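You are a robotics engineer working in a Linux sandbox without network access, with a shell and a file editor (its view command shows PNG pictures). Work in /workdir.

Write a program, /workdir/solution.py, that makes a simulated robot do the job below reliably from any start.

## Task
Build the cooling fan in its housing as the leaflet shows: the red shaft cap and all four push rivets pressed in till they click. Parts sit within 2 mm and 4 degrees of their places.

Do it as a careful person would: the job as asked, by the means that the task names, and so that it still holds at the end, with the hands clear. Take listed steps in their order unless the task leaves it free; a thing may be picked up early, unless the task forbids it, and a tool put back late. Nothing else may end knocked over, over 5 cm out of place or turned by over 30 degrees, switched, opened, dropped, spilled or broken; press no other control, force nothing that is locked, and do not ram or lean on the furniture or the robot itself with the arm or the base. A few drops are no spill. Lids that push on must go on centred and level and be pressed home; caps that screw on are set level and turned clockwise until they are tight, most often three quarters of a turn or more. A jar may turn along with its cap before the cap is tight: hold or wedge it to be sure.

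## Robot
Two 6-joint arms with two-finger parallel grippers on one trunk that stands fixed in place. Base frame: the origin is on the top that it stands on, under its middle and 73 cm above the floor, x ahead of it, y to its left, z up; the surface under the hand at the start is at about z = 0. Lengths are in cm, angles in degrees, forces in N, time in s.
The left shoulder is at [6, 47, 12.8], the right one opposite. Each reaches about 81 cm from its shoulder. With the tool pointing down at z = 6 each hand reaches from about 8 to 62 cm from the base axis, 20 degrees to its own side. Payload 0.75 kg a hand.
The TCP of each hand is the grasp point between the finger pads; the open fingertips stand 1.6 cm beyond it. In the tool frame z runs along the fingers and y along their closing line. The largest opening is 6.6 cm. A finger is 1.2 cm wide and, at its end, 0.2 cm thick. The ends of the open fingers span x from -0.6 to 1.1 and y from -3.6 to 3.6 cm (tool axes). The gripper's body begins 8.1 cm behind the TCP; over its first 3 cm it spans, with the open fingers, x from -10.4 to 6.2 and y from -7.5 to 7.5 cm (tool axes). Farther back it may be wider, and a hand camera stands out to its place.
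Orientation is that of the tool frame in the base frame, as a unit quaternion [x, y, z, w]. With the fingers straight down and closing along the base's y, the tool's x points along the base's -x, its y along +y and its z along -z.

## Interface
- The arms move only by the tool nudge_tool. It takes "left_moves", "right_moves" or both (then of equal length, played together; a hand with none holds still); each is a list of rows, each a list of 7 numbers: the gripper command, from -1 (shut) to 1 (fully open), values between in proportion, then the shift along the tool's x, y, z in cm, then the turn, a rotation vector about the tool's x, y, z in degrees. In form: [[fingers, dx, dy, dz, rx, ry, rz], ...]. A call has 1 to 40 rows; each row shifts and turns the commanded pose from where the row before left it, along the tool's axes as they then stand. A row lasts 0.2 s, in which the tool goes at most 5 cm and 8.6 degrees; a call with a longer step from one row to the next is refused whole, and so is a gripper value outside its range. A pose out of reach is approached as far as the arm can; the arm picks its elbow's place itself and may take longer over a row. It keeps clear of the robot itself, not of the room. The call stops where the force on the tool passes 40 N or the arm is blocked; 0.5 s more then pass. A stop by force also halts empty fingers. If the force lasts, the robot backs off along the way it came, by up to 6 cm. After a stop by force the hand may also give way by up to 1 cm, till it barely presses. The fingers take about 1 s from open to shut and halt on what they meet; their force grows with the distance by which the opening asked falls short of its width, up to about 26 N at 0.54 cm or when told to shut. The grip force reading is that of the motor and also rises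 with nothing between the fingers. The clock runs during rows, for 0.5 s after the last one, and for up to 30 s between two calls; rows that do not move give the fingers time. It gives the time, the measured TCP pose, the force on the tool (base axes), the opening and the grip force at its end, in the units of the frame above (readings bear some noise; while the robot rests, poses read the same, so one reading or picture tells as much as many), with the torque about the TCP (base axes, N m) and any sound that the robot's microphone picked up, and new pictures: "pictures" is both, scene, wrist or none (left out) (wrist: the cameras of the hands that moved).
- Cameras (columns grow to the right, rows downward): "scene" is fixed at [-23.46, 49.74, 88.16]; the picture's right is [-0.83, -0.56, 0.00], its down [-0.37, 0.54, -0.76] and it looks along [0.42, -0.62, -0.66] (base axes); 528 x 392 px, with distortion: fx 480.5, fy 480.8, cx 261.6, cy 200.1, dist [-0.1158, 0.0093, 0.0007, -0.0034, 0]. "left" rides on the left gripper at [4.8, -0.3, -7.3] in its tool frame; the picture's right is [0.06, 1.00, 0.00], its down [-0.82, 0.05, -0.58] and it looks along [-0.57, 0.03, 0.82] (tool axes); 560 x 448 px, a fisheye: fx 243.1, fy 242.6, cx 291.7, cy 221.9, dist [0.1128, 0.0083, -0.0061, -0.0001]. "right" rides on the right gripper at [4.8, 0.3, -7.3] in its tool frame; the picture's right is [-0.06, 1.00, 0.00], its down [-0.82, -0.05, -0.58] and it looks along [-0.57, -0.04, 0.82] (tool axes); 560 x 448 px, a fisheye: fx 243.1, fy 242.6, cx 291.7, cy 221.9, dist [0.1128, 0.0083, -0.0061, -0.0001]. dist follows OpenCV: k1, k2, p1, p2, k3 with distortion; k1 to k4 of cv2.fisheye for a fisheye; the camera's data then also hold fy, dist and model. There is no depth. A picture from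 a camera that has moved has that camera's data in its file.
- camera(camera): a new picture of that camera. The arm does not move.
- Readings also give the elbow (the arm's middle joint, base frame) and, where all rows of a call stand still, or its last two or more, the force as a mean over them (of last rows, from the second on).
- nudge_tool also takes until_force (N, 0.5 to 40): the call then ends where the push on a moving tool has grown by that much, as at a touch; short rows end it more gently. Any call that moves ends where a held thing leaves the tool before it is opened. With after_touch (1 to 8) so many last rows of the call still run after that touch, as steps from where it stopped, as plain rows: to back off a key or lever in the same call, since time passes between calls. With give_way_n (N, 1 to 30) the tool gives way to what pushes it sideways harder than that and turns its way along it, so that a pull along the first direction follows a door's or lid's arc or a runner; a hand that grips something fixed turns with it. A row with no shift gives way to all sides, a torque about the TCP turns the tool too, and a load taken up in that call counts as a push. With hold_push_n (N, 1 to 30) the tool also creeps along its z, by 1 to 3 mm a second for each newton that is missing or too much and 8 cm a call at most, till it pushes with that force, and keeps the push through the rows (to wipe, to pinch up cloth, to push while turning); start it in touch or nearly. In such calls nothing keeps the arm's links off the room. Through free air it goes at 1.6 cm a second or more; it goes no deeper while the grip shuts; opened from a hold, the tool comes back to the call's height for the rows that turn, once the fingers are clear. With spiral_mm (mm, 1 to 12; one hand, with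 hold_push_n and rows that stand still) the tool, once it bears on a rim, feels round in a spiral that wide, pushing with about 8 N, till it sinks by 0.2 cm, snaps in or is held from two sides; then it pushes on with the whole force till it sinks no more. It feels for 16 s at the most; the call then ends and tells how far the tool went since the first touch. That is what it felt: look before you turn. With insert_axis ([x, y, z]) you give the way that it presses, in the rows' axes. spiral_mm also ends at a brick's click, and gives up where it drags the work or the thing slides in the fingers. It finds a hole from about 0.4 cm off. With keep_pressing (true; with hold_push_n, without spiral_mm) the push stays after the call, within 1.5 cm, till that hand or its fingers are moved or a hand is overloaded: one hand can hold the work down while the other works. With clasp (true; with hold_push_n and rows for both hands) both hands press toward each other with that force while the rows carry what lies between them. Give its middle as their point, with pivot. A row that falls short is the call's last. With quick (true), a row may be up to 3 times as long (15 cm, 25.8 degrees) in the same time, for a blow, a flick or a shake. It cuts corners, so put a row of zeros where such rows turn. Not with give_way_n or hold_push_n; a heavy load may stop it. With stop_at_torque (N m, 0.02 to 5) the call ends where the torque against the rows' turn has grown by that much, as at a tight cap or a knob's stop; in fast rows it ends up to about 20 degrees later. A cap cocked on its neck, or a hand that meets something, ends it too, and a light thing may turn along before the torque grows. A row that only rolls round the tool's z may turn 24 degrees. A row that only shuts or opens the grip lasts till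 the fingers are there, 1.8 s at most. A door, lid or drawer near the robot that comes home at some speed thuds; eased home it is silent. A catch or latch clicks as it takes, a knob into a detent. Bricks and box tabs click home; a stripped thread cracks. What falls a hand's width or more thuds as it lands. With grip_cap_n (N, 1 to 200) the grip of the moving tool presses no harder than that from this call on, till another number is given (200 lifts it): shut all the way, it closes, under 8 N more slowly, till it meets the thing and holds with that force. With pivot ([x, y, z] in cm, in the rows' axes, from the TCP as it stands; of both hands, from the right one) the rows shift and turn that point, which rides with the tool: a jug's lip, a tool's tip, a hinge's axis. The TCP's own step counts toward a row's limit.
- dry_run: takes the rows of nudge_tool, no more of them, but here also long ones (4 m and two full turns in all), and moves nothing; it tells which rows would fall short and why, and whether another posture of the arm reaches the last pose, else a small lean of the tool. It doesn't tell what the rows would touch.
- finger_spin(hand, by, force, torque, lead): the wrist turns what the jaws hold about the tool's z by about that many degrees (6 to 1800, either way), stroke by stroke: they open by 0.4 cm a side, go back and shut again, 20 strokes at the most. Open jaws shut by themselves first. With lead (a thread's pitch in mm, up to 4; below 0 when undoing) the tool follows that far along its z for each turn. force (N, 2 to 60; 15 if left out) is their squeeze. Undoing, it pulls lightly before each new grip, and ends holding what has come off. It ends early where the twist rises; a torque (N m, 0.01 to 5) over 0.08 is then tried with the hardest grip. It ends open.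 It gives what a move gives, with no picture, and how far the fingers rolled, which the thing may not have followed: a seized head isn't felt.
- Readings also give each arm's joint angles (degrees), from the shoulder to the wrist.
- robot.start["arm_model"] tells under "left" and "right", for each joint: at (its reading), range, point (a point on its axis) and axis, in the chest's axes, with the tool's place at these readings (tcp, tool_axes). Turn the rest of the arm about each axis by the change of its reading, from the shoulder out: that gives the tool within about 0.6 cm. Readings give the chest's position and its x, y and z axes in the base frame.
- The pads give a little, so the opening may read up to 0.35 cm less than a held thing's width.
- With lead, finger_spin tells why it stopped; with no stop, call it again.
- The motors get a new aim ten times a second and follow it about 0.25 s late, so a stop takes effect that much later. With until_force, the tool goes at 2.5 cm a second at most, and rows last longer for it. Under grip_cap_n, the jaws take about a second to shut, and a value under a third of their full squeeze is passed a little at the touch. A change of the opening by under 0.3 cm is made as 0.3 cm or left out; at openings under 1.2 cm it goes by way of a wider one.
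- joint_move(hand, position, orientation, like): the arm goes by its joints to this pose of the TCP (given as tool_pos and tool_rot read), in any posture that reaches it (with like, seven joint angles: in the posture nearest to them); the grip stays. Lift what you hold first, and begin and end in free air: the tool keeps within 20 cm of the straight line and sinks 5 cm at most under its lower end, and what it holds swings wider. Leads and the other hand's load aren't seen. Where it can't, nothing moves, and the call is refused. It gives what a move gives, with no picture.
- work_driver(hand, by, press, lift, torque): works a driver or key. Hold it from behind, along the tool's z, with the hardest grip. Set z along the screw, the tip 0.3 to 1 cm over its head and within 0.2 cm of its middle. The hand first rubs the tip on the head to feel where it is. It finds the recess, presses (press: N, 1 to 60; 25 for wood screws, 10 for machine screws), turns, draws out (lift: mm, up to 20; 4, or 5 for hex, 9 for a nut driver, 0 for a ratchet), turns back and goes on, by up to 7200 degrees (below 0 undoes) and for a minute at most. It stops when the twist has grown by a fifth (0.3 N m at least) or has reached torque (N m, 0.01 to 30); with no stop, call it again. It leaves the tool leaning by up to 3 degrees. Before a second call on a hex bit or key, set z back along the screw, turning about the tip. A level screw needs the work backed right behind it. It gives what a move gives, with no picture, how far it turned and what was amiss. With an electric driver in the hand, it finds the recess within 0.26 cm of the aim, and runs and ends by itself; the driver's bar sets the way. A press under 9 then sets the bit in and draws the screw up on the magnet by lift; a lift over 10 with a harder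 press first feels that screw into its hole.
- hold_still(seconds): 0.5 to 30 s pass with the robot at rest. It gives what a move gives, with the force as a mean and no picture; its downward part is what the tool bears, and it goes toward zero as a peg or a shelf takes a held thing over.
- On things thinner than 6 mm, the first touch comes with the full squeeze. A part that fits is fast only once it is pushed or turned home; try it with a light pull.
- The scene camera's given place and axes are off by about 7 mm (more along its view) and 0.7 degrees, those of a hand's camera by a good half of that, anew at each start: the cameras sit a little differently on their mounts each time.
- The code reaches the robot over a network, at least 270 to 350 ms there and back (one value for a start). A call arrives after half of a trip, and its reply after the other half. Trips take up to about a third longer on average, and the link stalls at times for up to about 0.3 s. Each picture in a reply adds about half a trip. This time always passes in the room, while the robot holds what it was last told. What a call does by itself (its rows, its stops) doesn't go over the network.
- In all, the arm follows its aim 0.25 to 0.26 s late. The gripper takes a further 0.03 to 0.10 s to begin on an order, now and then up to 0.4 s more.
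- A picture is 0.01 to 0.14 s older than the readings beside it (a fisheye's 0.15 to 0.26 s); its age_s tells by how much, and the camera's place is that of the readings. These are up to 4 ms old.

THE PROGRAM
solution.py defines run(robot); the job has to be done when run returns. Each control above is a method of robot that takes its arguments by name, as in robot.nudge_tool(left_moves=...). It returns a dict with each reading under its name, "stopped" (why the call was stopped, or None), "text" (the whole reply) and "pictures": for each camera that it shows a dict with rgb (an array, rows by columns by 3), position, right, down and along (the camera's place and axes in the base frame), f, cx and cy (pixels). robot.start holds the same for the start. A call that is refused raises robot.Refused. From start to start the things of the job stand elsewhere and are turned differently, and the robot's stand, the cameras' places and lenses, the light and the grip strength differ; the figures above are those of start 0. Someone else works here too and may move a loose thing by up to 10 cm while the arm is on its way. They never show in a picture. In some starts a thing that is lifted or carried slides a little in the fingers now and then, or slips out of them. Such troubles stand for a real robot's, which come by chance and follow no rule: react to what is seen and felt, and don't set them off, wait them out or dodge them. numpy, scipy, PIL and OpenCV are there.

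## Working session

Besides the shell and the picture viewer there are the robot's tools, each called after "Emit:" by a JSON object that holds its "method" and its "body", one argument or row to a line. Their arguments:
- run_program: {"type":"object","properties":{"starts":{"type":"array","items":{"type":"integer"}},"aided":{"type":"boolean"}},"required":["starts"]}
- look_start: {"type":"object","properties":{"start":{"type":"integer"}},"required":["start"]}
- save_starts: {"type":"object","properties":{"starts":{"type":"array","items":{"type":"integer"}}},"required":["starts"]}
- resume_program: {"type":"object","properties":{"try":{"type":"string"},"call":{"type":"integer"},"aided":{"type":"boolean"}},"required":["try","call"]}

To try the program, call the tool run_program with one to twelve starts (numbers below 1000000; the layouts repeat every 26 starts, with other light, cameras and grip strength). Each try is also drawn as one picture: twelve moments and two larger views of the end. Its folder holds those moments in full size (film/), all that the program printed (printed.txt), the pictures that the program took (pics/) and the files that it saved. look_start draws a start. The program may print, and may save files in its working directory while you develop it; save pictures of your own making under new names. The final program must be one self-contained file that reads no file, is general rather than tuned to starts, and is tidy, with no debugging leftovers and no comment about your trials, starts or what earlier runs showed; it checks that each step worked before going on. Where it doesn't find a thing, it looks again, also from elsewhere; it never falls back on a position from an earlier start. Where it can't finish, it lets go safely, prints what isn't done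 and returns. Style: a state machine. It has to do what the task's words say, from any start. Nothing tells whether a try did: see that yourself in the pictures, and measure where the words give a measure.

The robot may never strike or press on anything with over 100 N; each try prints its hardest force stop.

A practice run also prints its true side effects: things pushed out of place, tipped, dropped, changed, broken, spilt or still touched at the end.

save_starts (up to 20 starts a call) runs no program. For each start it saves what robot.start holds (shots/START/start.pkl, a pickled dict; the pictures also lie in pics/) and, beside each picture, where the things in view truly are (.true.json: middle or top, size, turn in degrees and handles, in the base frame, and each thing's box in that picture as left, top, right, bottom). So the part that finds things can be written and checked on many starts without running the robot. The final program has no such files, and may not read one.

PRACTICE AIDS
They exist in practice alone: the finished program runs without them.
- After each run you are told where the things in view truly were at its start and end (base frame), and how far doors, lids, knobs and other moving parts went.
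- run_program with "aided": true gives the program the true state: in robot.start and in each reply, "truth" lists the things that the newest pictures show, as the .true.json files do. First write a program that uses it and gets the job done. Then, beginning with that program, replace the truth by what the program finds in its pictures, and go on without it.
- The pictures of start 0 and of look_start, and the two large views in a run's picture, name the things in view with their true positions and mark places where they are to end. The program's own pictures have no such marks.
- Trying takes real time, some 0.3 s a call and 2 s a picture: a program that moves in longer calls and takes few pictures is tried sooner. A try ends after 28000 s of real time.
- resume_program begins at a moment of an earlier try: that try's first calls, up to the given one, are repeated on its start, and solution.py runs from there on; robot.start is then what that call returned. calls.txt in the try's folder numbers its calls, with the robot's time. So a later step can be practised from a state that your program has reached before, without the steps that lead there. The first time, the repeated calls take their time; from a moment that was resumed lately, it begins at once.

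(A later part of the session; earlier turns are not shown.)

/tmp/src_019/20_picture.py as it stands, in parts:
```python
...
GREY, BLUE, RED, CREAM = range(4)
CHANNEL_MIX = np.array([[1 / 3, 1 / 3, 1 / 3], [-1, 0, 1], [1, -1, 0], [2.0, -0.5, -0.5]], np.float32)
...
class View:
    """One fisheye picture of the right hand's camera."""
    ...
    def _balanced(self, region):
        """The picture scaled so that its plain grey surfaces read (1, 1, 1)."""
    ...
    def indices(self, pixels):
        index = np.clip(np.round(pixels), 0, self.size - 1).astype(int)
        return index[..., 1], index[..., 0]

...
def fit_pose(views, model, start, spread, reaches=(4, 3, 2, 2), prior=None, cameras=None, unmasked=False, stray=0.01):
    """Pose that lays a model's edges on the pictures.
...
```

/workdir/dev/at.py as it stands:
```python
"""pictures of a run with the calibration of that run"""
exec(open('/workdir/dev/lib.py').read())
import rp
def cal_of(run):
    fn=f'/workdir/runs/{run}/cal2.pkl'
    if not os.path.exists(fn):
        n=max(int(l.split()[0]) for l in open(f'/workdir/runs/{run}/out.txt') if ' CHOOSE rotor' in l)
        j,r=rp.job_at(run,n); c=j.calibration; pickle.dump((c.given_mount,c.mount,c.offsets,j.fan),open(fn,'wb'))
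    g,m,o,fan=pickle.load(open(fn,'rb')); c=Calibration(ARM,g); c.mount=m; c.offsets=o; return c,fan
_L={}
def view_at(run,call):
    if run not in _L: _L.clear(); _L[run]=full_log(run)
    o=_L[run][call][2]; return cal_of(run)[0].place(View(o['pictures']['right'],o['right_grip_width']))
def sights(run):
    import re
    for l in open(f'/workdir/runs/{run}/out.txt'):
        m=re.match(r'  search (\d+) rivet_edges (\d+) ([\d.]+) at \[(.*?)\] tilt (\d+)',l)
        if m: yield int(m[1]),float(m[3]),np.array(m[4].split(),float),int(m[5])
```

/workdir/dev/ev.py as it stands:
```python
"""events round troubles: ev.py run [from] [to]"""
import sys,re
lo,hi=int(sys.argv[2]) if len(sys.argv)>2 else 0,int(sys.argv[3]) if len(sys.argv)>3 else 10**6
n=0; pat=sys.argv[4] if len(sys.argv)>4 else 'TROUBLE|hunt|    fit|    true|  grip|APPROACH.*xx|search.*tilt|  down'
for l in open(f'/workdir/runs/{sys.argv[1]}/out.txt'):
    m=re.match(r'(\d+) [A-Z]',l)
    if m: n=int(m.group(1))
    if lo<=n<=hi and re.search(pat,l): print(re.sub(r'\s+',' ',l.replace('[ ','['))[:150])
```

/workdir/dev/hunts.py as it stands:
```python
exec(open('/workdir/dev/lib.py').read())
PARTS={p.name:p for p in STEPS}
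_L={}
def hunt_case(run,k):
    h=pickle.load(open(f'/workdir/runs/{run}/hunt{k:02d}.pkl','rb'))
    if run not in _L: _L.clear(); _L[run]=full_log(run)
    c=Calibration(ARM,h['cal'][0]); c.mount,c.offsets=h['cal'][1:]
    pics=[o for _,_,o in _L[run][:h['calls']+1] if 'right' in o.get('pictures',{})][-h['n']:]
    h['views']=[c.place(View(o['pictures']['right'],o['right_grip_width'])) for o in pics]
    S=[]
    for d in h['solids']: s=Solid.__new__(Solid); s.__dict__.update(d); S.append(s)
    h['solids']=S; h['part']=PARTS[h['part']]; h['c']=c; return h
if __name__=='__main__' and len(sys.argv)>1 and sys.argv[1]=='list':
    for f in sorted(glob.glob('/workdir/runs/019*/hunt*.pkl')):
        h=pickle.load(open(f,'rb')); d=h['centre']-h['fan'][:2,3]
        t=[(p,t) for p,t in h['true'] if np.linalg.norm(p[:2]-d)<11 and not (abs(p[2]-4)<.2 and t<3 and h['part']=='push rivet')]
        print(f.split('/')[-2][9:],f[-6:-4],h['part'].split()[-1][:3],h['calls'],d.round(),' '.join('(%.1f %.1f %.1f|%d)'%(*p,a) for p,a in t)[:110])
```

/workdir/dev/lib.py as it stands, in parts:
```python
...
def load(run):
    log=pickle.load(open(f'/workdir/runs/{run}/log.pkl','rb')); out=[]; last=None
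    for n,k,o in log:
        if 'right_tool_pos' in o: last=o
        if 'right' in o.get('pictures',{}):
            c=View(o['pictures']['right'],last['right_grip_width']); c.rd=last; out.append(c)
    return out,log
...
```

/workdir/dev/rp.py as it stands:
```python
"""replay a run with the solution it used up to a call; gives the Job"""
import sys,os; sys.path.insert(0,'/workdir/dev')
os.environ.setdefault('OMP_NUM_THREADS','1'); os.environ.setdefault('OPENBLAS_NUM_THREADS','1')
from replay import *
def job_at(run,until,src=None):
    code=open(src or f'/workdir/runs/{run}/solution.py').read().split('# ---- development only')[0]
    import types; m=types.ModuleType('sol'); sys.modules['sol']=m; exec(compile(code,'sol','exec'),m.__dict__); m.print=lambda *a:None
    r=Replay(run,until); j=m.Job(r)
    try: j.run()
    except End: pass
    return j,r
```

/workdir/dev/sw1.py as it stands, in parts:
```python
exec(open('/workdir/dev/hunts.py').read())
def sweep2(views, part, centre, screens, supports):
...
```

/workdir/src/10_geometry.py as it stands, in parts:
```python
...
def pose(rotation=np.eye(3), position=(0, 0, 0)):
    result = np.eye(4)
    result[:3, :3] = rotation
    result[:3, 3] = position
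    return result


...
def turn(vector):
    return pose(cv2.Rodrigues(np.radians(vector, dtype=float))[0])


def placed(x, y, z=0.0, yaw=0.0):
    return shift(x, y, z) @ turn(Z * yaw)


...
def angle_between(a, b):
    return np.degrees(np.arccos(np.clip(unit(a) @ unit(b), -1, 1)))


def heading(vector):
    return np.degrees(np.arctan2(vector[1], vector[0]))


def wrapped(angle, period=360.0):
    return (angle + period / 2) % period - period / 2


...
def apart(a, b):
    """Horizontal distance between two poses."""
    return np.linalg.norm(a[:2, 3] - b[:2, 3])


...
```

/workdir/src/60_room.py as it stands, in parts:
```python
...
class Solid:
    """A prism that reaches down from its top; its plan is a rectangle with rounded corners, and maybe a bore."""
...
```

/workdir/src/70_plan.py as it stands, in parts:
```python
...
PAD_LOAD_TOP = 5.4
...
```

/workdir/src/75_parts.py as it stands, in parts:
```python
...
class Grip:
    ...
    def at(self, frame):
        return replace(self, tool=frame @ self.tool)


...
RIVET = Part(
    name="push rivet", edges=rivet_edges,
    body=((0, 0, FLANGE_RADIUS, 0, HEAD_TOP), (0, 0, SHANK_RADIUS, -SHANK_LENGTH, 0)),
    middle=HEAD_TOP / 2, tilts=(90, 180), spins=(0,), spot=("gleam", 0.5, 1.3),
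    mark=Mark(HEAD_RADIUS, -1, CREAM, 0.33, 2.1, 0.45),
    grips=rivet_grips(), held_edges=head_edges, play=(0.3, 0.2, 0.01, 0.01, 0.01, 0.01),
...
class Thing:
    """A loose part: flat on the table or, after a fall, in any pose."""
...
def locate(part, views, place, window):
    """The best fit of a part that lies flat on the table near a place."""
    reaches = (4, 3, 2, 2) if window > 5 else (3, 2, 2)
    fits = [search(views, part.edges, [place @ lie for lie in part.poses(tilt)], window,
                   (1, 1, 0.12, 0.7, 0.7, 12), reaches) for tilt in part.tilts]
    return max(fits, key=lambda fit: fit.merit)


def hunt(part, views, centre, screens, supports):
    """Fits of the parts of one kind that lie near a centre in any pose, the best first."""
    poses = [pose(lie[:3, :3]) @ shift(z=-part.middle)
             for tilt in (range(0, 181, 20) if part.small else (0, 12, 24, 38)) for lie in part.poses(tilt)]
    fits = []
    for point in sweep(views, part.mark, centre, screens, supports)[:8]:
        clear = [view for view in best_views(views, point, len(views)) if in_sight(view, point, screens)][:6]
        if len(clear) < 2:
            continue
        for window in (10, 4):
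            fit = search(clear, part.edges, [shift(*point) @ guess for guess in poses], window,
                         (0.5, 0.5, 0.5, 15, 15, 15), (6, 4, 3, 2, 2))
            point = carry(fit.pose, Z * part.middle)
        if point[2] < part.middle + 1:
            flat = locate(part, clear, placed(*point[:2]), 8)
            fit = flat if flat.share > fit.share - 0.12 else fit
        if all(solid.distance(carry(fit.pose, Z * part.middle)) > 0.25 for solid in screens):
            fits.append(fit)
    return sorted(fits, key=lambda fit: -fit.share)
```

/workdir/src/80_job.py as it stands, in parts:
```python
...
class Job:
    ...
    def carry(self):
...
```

View /tmp/a.png

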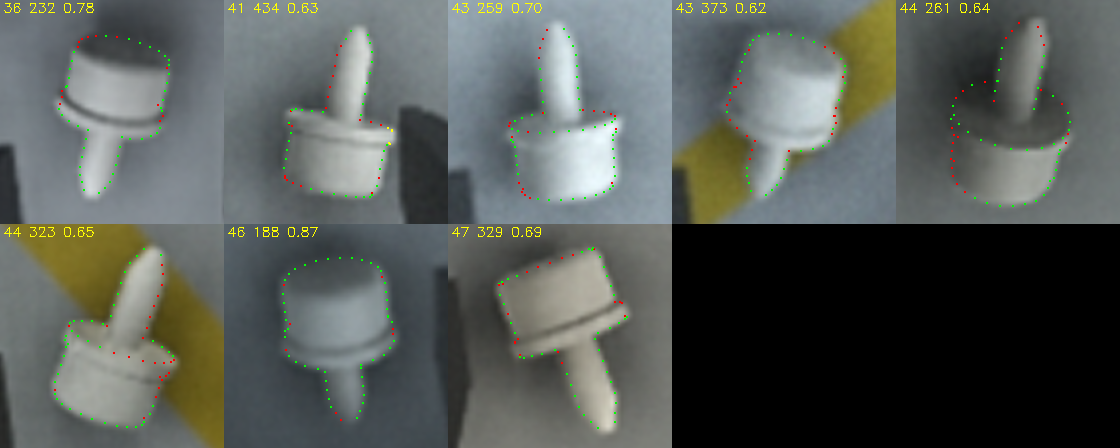

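```bash
cd /workdir; cat > /tmp/t.py <<'EOF'
exec(open('/workdir/dev/at.py').read())
out=[]
for run in sys.argv[2:]:
    run='021_start'+run
    for call,share,p,tilt in sights(run):
        if share>.45: v=view_at(run,call); v.rgb=v.rgb; out.append((run[-2:],call,share,p,v.__dict__.copy()))
        for k in ('colour','channels'): out and out[-1][-1].pop(k,None)
pickle.dump(out,open(sys.argv[1],'wb'))
EOF
(python /tmp/t.py /tmp/s1.pkl 33 34 35 36 41 43 & python /tmp/t.py /tmp/s2.pkl 44 46 47 49 51; wait)
cat > /tmp/t2.py <<'EOF'
exec(open('/workdir/dev/lib.py').read())
D=pickle.load(open(sys.argv[1],'rb')); rng=np.random.default_rng(0); R=[]
def revive(d):
    v=View.__new__(View); v.__dict__.update(d); rows=np.indices(v.blind.shape)[0]
    v.colour=v._balanced(~v.blind&(rows<.45*v.size[1])); v.channels=np.moveaxis(v.colour@CHANNEL_MIX.T,-1,0).copy(); v.channels[CREAM]-=4*np.maximum(-v.channels[BLUE]-.3*v.channels[GREY],0); return v
def polish(v,f,spread):
    fs=[f]+[fit_pose([v],rivet_edges,f.pose@turn(X*a),spread,(3,2,2,2),f.pose) for a in (0,-7,7)]
    return max(fs,key=lambda f:f.merit)
for run,call,share,p,d in D:
    v=revive(d); pl=placed(*p[:2]+rng.normal(0,.3,2),0,rng.uniform(0,15)); f=locate(RIVET,[v],pl,16)
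    g=locate(RIVET,[v],Thing(RIVET,f.pose).place,5); g=max(f,g,key=lambda f:f.merit)
    h=polish(v,f,(1,1,.12,.7,.7,12)); k=polish(v,f,(1,1,.3,3,3,12))
    R.append([share,f.share,g.share,h.share,k.share,abs(wrapped(heading(f.pose[:3,2])-heading(k.pose[:3,2]))),apart(f.pose,k.pose),abs(k.pose[2,3]-.66)])
R=np.array(R); print(len(R)); print(np.percentile(R,[0,5,15,50,85,100],axis=0))
EOF
(python /tmp/t2.py /tmp/s1.pkl > /tmp/o1 & python /tmp/t2.py /tmp/s2.pkl > /tmp/o2; wait; cat /tmp/o1 /tmp/o2)
```

```text
45
[[0.52 0.62 0.65 0.65 0.65 0.   0.   0.  ]
 [0.64 0.71 0.73 0.75 0.77 0.   0.   0.01]
 [0.8  0.81 0.81 0.82 0.82 0.   0.   0.03]
 [0.89 0.89 0.9  0.9  0.9  0.   0.   0.11]
 [0.95 0.94 0.96 0.96 0.96 0.1  0.04 0.22]
 [0.99 1.   1.   1.   1.   0.39 0.16 0.49]]
41
[[0.6  0.65 0.65 0.65 0.68 0.   0.   0.  ]
 [0.66 0.69 0.74 0.74 0.74 0.   0.   0.01]
 [0.8  0.81 0.81 0.81 0.82 0.   0.   0.03]
 [0.88 0.88 0.88 0.89 0.89 0.   0.   0.12]
 [0.93 0.93 0.93 0.93 0.93 0.14 0.03 0.21]
 [0.96 0.96 0.98 0.98 1.   0.33 0.09 0.31]]
```

```bash
cd /workdir; cat > dev/sw2.py <<'EOF'
exec(open('/workdir/dev/hunts.py').read())
for a in sys.argv[1:]:
    r,ks=a.split(':')
    for k in ks.split(','):
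        h=hunt_case(r.replace('s','_start'),int(k)); S=h['solids']; t0=time.time()
        screens=[s for s in S if s.bore or s.top==0 or s.top==PAD_LOAD_TOP]; supports=[s for s in S if s.top!=0]
        if 'supports' in h:
            supports=[]
            for d in h['supports']: s=Solid.__new__(Solid); s.__dict__.update(d); supports.append(s)
        L=[]
        for f in hunt(h['part'],h['views'],h['centre'],screens,supports)[:4]:
            p=carry(f.pose,Z*h['part'].middle); q=p-h['fan'][:3,3]; d,t=min([(np.linalg.norm(q-u),t) for u,t in h['true']]+[(9,0)])
            if f.share>.45: L.append('%.2f/%d z%.1f t%d'%(f.share,f.matched,q[2],angle_between(f.pose[:3,2],Z))+(' *%d'%t if d<1.3 else ''))
        print(r,k,h['part'].name[-3:],'%.0fs'%(time.time()-t0),' | '.join(L),flush=True)
EOF
(python dev/sw2.py 019s3:6,7,8,9,10 019s13:3,6,10,12 > /tmp/o1 & python dev/sw2.py 019s9:3,4,8,15 019s5:1 019s2:2 020s0:0,2 020s9:1,3 > /tmp/o2; wait; cat /tmp/o1 /tmp/o2)
```

```text
019s3 6 vet 11s 0.80/154 z0.7 t90 *90 | 0.48/99 z4.7 t38 | 0.48/94 z4.8 t29 | 0.47/97 z4.5 t123
019s3 7 vet 15s 0.89/303 z4.9 t73 | 0.53/142 z0.6 t89 | 0.50/134 z4.8 t60 | 0.49/166 z2.4 t159
019s3 8 vet 18s 0.84/282 z4.9 t70 | 0.52/154 z4.1 t28 *68 | 0.50/142 z4.9 t132 | 0.46/113 z4.7 t35
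019s3 9 vet 14s 0.88/342 z4.8 t90 | 0.47/68 z5.0 t80 | 0.46/138 z4.2 t28 | 0.46/177 z4.0 t155 *91
019s3 10 vet 17s 0.67/190 z4.9 t45 | 0.56/73 z4.6 t62 | 0.45/175 z4.6 t174 *63
019s13 3 cap 4s 0.90/348 z4.8 t178 *180
019s13 6 vet 16s 0.70/73 z2.0 t71 | 0.64/95 z4.6 t11 *0 | 0.57/185 z0.5 t179 *180 | 0.49/124 z4.2 t131
019s13 10 vet 15s 0.81/214 z1.5 t22 *180 | 0.73/90 z5.5 t10 | 0.72/212 z4.8 t2 *0 | 0.67/127 z0.7 t90 *90
019s13 12 vet 13s 0.78/247 z1.4 t23 *180 | 0.77/221 z4.8 t1 *0 | 0.71/164 z4.7 t2 *0 | 0.55/216 z0.6 t179 *180
019s9 3 vet 17s 0.48/136 z4.7 t17
019s9 4 vet 15s 0.72/69 z4.5 t6 *0 | 0.65/176 z0.6 t90 *90 | 0.51/162 z4.0 t139 | 0.46/137 z4.4 t43
019s9 8 vet 17s 0.75/213 z4.6 t3 *0 | 0.73/217 z4.6 t4 *0 | 0.70/173 z4.5 t6 *0 | 0.48/143 z4.1 t32
019s9 15 vet 16s 0.88/268 z4.7 t1 *0 | 0.61/122 z4.9 t61 *0 | 0.49/103 z4.1 t36 | 0.48/129 z7.3 t127
019s5 1 cap 4s 0.94/249 z4.1 t90 *90
019s2 2 cap 4s 0.53/160 z2.0 t94 *96
020s0 0 cap 5s 0.61/164 z4.3 t59 *26
020s0 2 vet 18s 0.89/332 z0.7 t89 *90 | 0.59/199 z4.5 t165 *0 | 0.55/156 z4.0 t39 | 0.46/102 z5.8 t101
020s9 1 vet 18s 0.88/341 z0.7 t90 *90 | 0.84/286 z0.7 t89 *90 | 0.75/194 z0.6 t89 *90 | 0.49/134 z4.1 t33
020s9 3 vet 17s 0.95/272 z5.0 t0 *0 | 0.86/218 z4.8 t1 *0 | 0.47/118 z4.6 t17 | 0.47/144 z4.8 t142
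```

```bash
cd /workdir; python dev/ev.py 021_start35 150 200 'CHECK|ALIGN|search|fit_fan|held|lower|T f|hunt|  fit ' | cut -c1-130; echo; python dev/ev.py 021_start49 140 290 'ALIGN|fit_fan|held|lower .* 0\.[36]0|T f' | cut -c1-110 | head -40
```

```text
 T finger guard 38.9 -4.6 8.5 92.0 0 [7.1, 9.9] 
152 ALIGN finger guard t=294 
 held 153 ['89 0.48', '91 0.49'] [0.14 -0.02 0.06 -0.52 -0.35 0.73] w 3.17 
 fit_fan 153 23 1.00 [-0.04 0.04 -0.01 -0.05 -0. -0.09] 
 held 160 ['85 0.46', '85 0.46'] [-0. 0. 0. 0.03 0.04 -0.11] w 3.17 
 fit_fan 160 19 1.00 [-0.01 0.03 0. -0.03 0. -0.11] 
 T finger guard 39.3 -0.5 6.2 92.0 0 [4.8, 7.6] 
161 INSERT finger guard t=307 
 lower 162 0.90 [-0. 0.06 0.98] [1.3, 1.2, 2.1] 
 lower 163 0.60 [-0.01 0.04 0.79] [1.4, 1.8, 1.3] 
 lower 164 0.30 [-0.02 -0. 0.35] [-1.3, -0.5, 0.6] 
 lower 165 0.00 [0.01 0.04 0.23] [5.6, 6.9, 5.2] 
 lower 166 -0.30 [0.07 0.14 0.24] [4.1, 3.0, 10.6] 
 T finger guard 39.4 -0.3 5.2 93.0 0 [3.8, 6.5] 
168 CHECK finger guard t=318 
 fit_fan 169 41 0.68 [0. -0.04 0.02 -0.02 -0. 0.13] 
 search 169 guard_edges 59 0.27 at [39.31 -0.32 3.49] d [0.27 0.06 -0.02 -0.89 3.16 -0.8 ] 
 hunt 192 lead [0. 0.] cpu 61 
 fit 1387 0.91 [0.09 0.23 6.44] tilt 0 
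 search 196 guard_edges 200 0.85 at [39.16 -0.16 3.72] tilt 0 d [0.03 0.01 -0.03] 
 held 205 ['51 0.32', '119 0.73'] [-0.14 0.01 -0.28 0.61 -0.25 0.5 ] w 3.2 
 T finger guard 39.2 -0.4 8.0 93.0 0 [6.6, 9.3] 

143 ALIGN shaft cap t=264 
 held 144 ['21 1.00', '21 1.00'] [0.04 -0.01 -0.05 0. -0.06 -0. ] w 1.49 
 fit_fan 144 130 0.95 [0.05 -0.03 0. -0.07 0.17 0.08] 
 held 148 ['21 1.00', '6 0.19'] [0.01 0. -0.03 -0. -0.01 0. ] w 1.49 
 fit_fan 148 126 0.92 [-0.03 -0.01 0.01 -0.1 0.2 -0.08] 
 fit_fan 159 139 0.95 [-0.08 -0.1 0.03 -0.11 0.2 -0.17] 
 T finger guard 32.5 -30.4 1.4 93.0 0 [0.0, 2.7] 
 held 202 ['124 0.68', '124 0.68'] [0.11 0.02 -0.03 -0.43 0.61 -0.24] w 3.17 
 T finger guard 32.7 -30.3 4.6 93.0 0 [3.2, 6.0] 
 T finger guard 27.2 -3.0 8.3 144.0 1 [6.9, 9.7] 
204 ALIGN finger guard t=416 
 held 205 ['145 0.79', '145 0.79'] [0. -0. 0. 0.2 -0.25 -0.01] w 3.17 
 fit_fan 205 35 1.00 [-0.07 0.03 0.01 0.03 -0.01 -0.06] 
 held 208 ['161 0.88', '161 0.88'] [-0. 0. 0.01 -0.13 0.09 -0.03] w 3.17 
 fit_fan 208 21 1.00 [0.01 -0.02 -0. -0. 0. 0.1 ] 
 T finger guard 31.2 -4.3 6.1 144.0 1 [4.7, 7.5] 
210 INSERT finger guard t=425 
 lower 212 0.60 [-0.07 -0. 0.56] [-0.3, 1.0, 1.6] 
 lower 213 0.30 [-0.04 -0.04 0.25] [0.2, 1.0, 2.0] 
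 T finger guard 31.2 -4.3 4.9 144.0 0 [3.5, 6.2] 
 fit_fan 218 52 0.84 [-0.04 0. 0.05 0.11 0.13 -0.01] 
252 ALIGN push rivet t=497 
 held 253 ['19 0.79', '19 0.79'] [0.03 0.04 0.02 0. -0. 0. ] w 1.18 
 fit_fan 253 80 0.88 [0.05 -0.01 -0.08 -0.08 -0.05 -0.19] 
 held 260 ['18 0.75', '18 0.75'] [0. -0. 0. 0. -0. 0.] w 1.18 
 fit_fan 260 61 0.80 [0. -0.02 -0.13 0. -0.02 0.01] 
 T fan housing 31.1 -4.4 2.1 -36.0 0 [0.0, 4.2] 
265 ALIGN push rivet t=513 
 held 266 ['16 0.67', '16 0.67'] [-0.01 -0.01 -0. 0. -0. 0. ] w 1.18 
 fit_fan 266 56 0.81 [-0.1 -0.06 -0.14 0.01 -0.05 0.54] 
 held 269 ['17 0.71', '17 0.71'] [-0. -0.01 -0. 0. -0. 0. ] w 1.18 
 fit_fan 269 66 0.85 [-0.01 0.05 -0.1 -0.03 -0.04 0.11] 
 fit_fan 282 95 0.76 [-0.04 0.17 -0.11 -0.15 -0.07 -0.78] 
```

```bash
cd /workdir; ls; wc -l src/*.py; ls dev; ls runs | tail -30
```

```text
build.py
builds
dev
pics
runs
shots
solution.py
src
start0
survey.py
   151 src/10_geometry.py
   214 src/20_picture.py
   215 src/30_models.py
    87 src/40_calibration.py
   143 src/50_hand.py
   128 src/60_room.py
   183 src/70_plan.py
   237 src/75_parts.py
   691 src/80_job.py
  2049 total
at.py
base0.py
body.py
cal_006_start0.pkl
ev.py
exp1.py
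exp2.py
faults.py
geo0.py
hunts.py
kin0.py
layouts.py
lib.py
mock.py
mock2.py
mont.py
proto.py
proto_base.py
recorder.py
replay.py
riv1.py
rp.py
shape0.py
slides.py
st011.pkl
summ.py
surv1.py
sw1.py
sw2.py
trace.py
018_start22
018_start24
018_start40
018_start42
018_start45
018_start6
019_start0
019_start13
019_start2
019_start3
019_start5
019_start9
020_start0
020_start13
020_start2
020_start3
020_start5
020_start9
021_start33
021_start34
021_start35
021_start36
021_start38
021_start41
021_start43
021_start44
021_start46
021_start47
021_start49
021_start51
```

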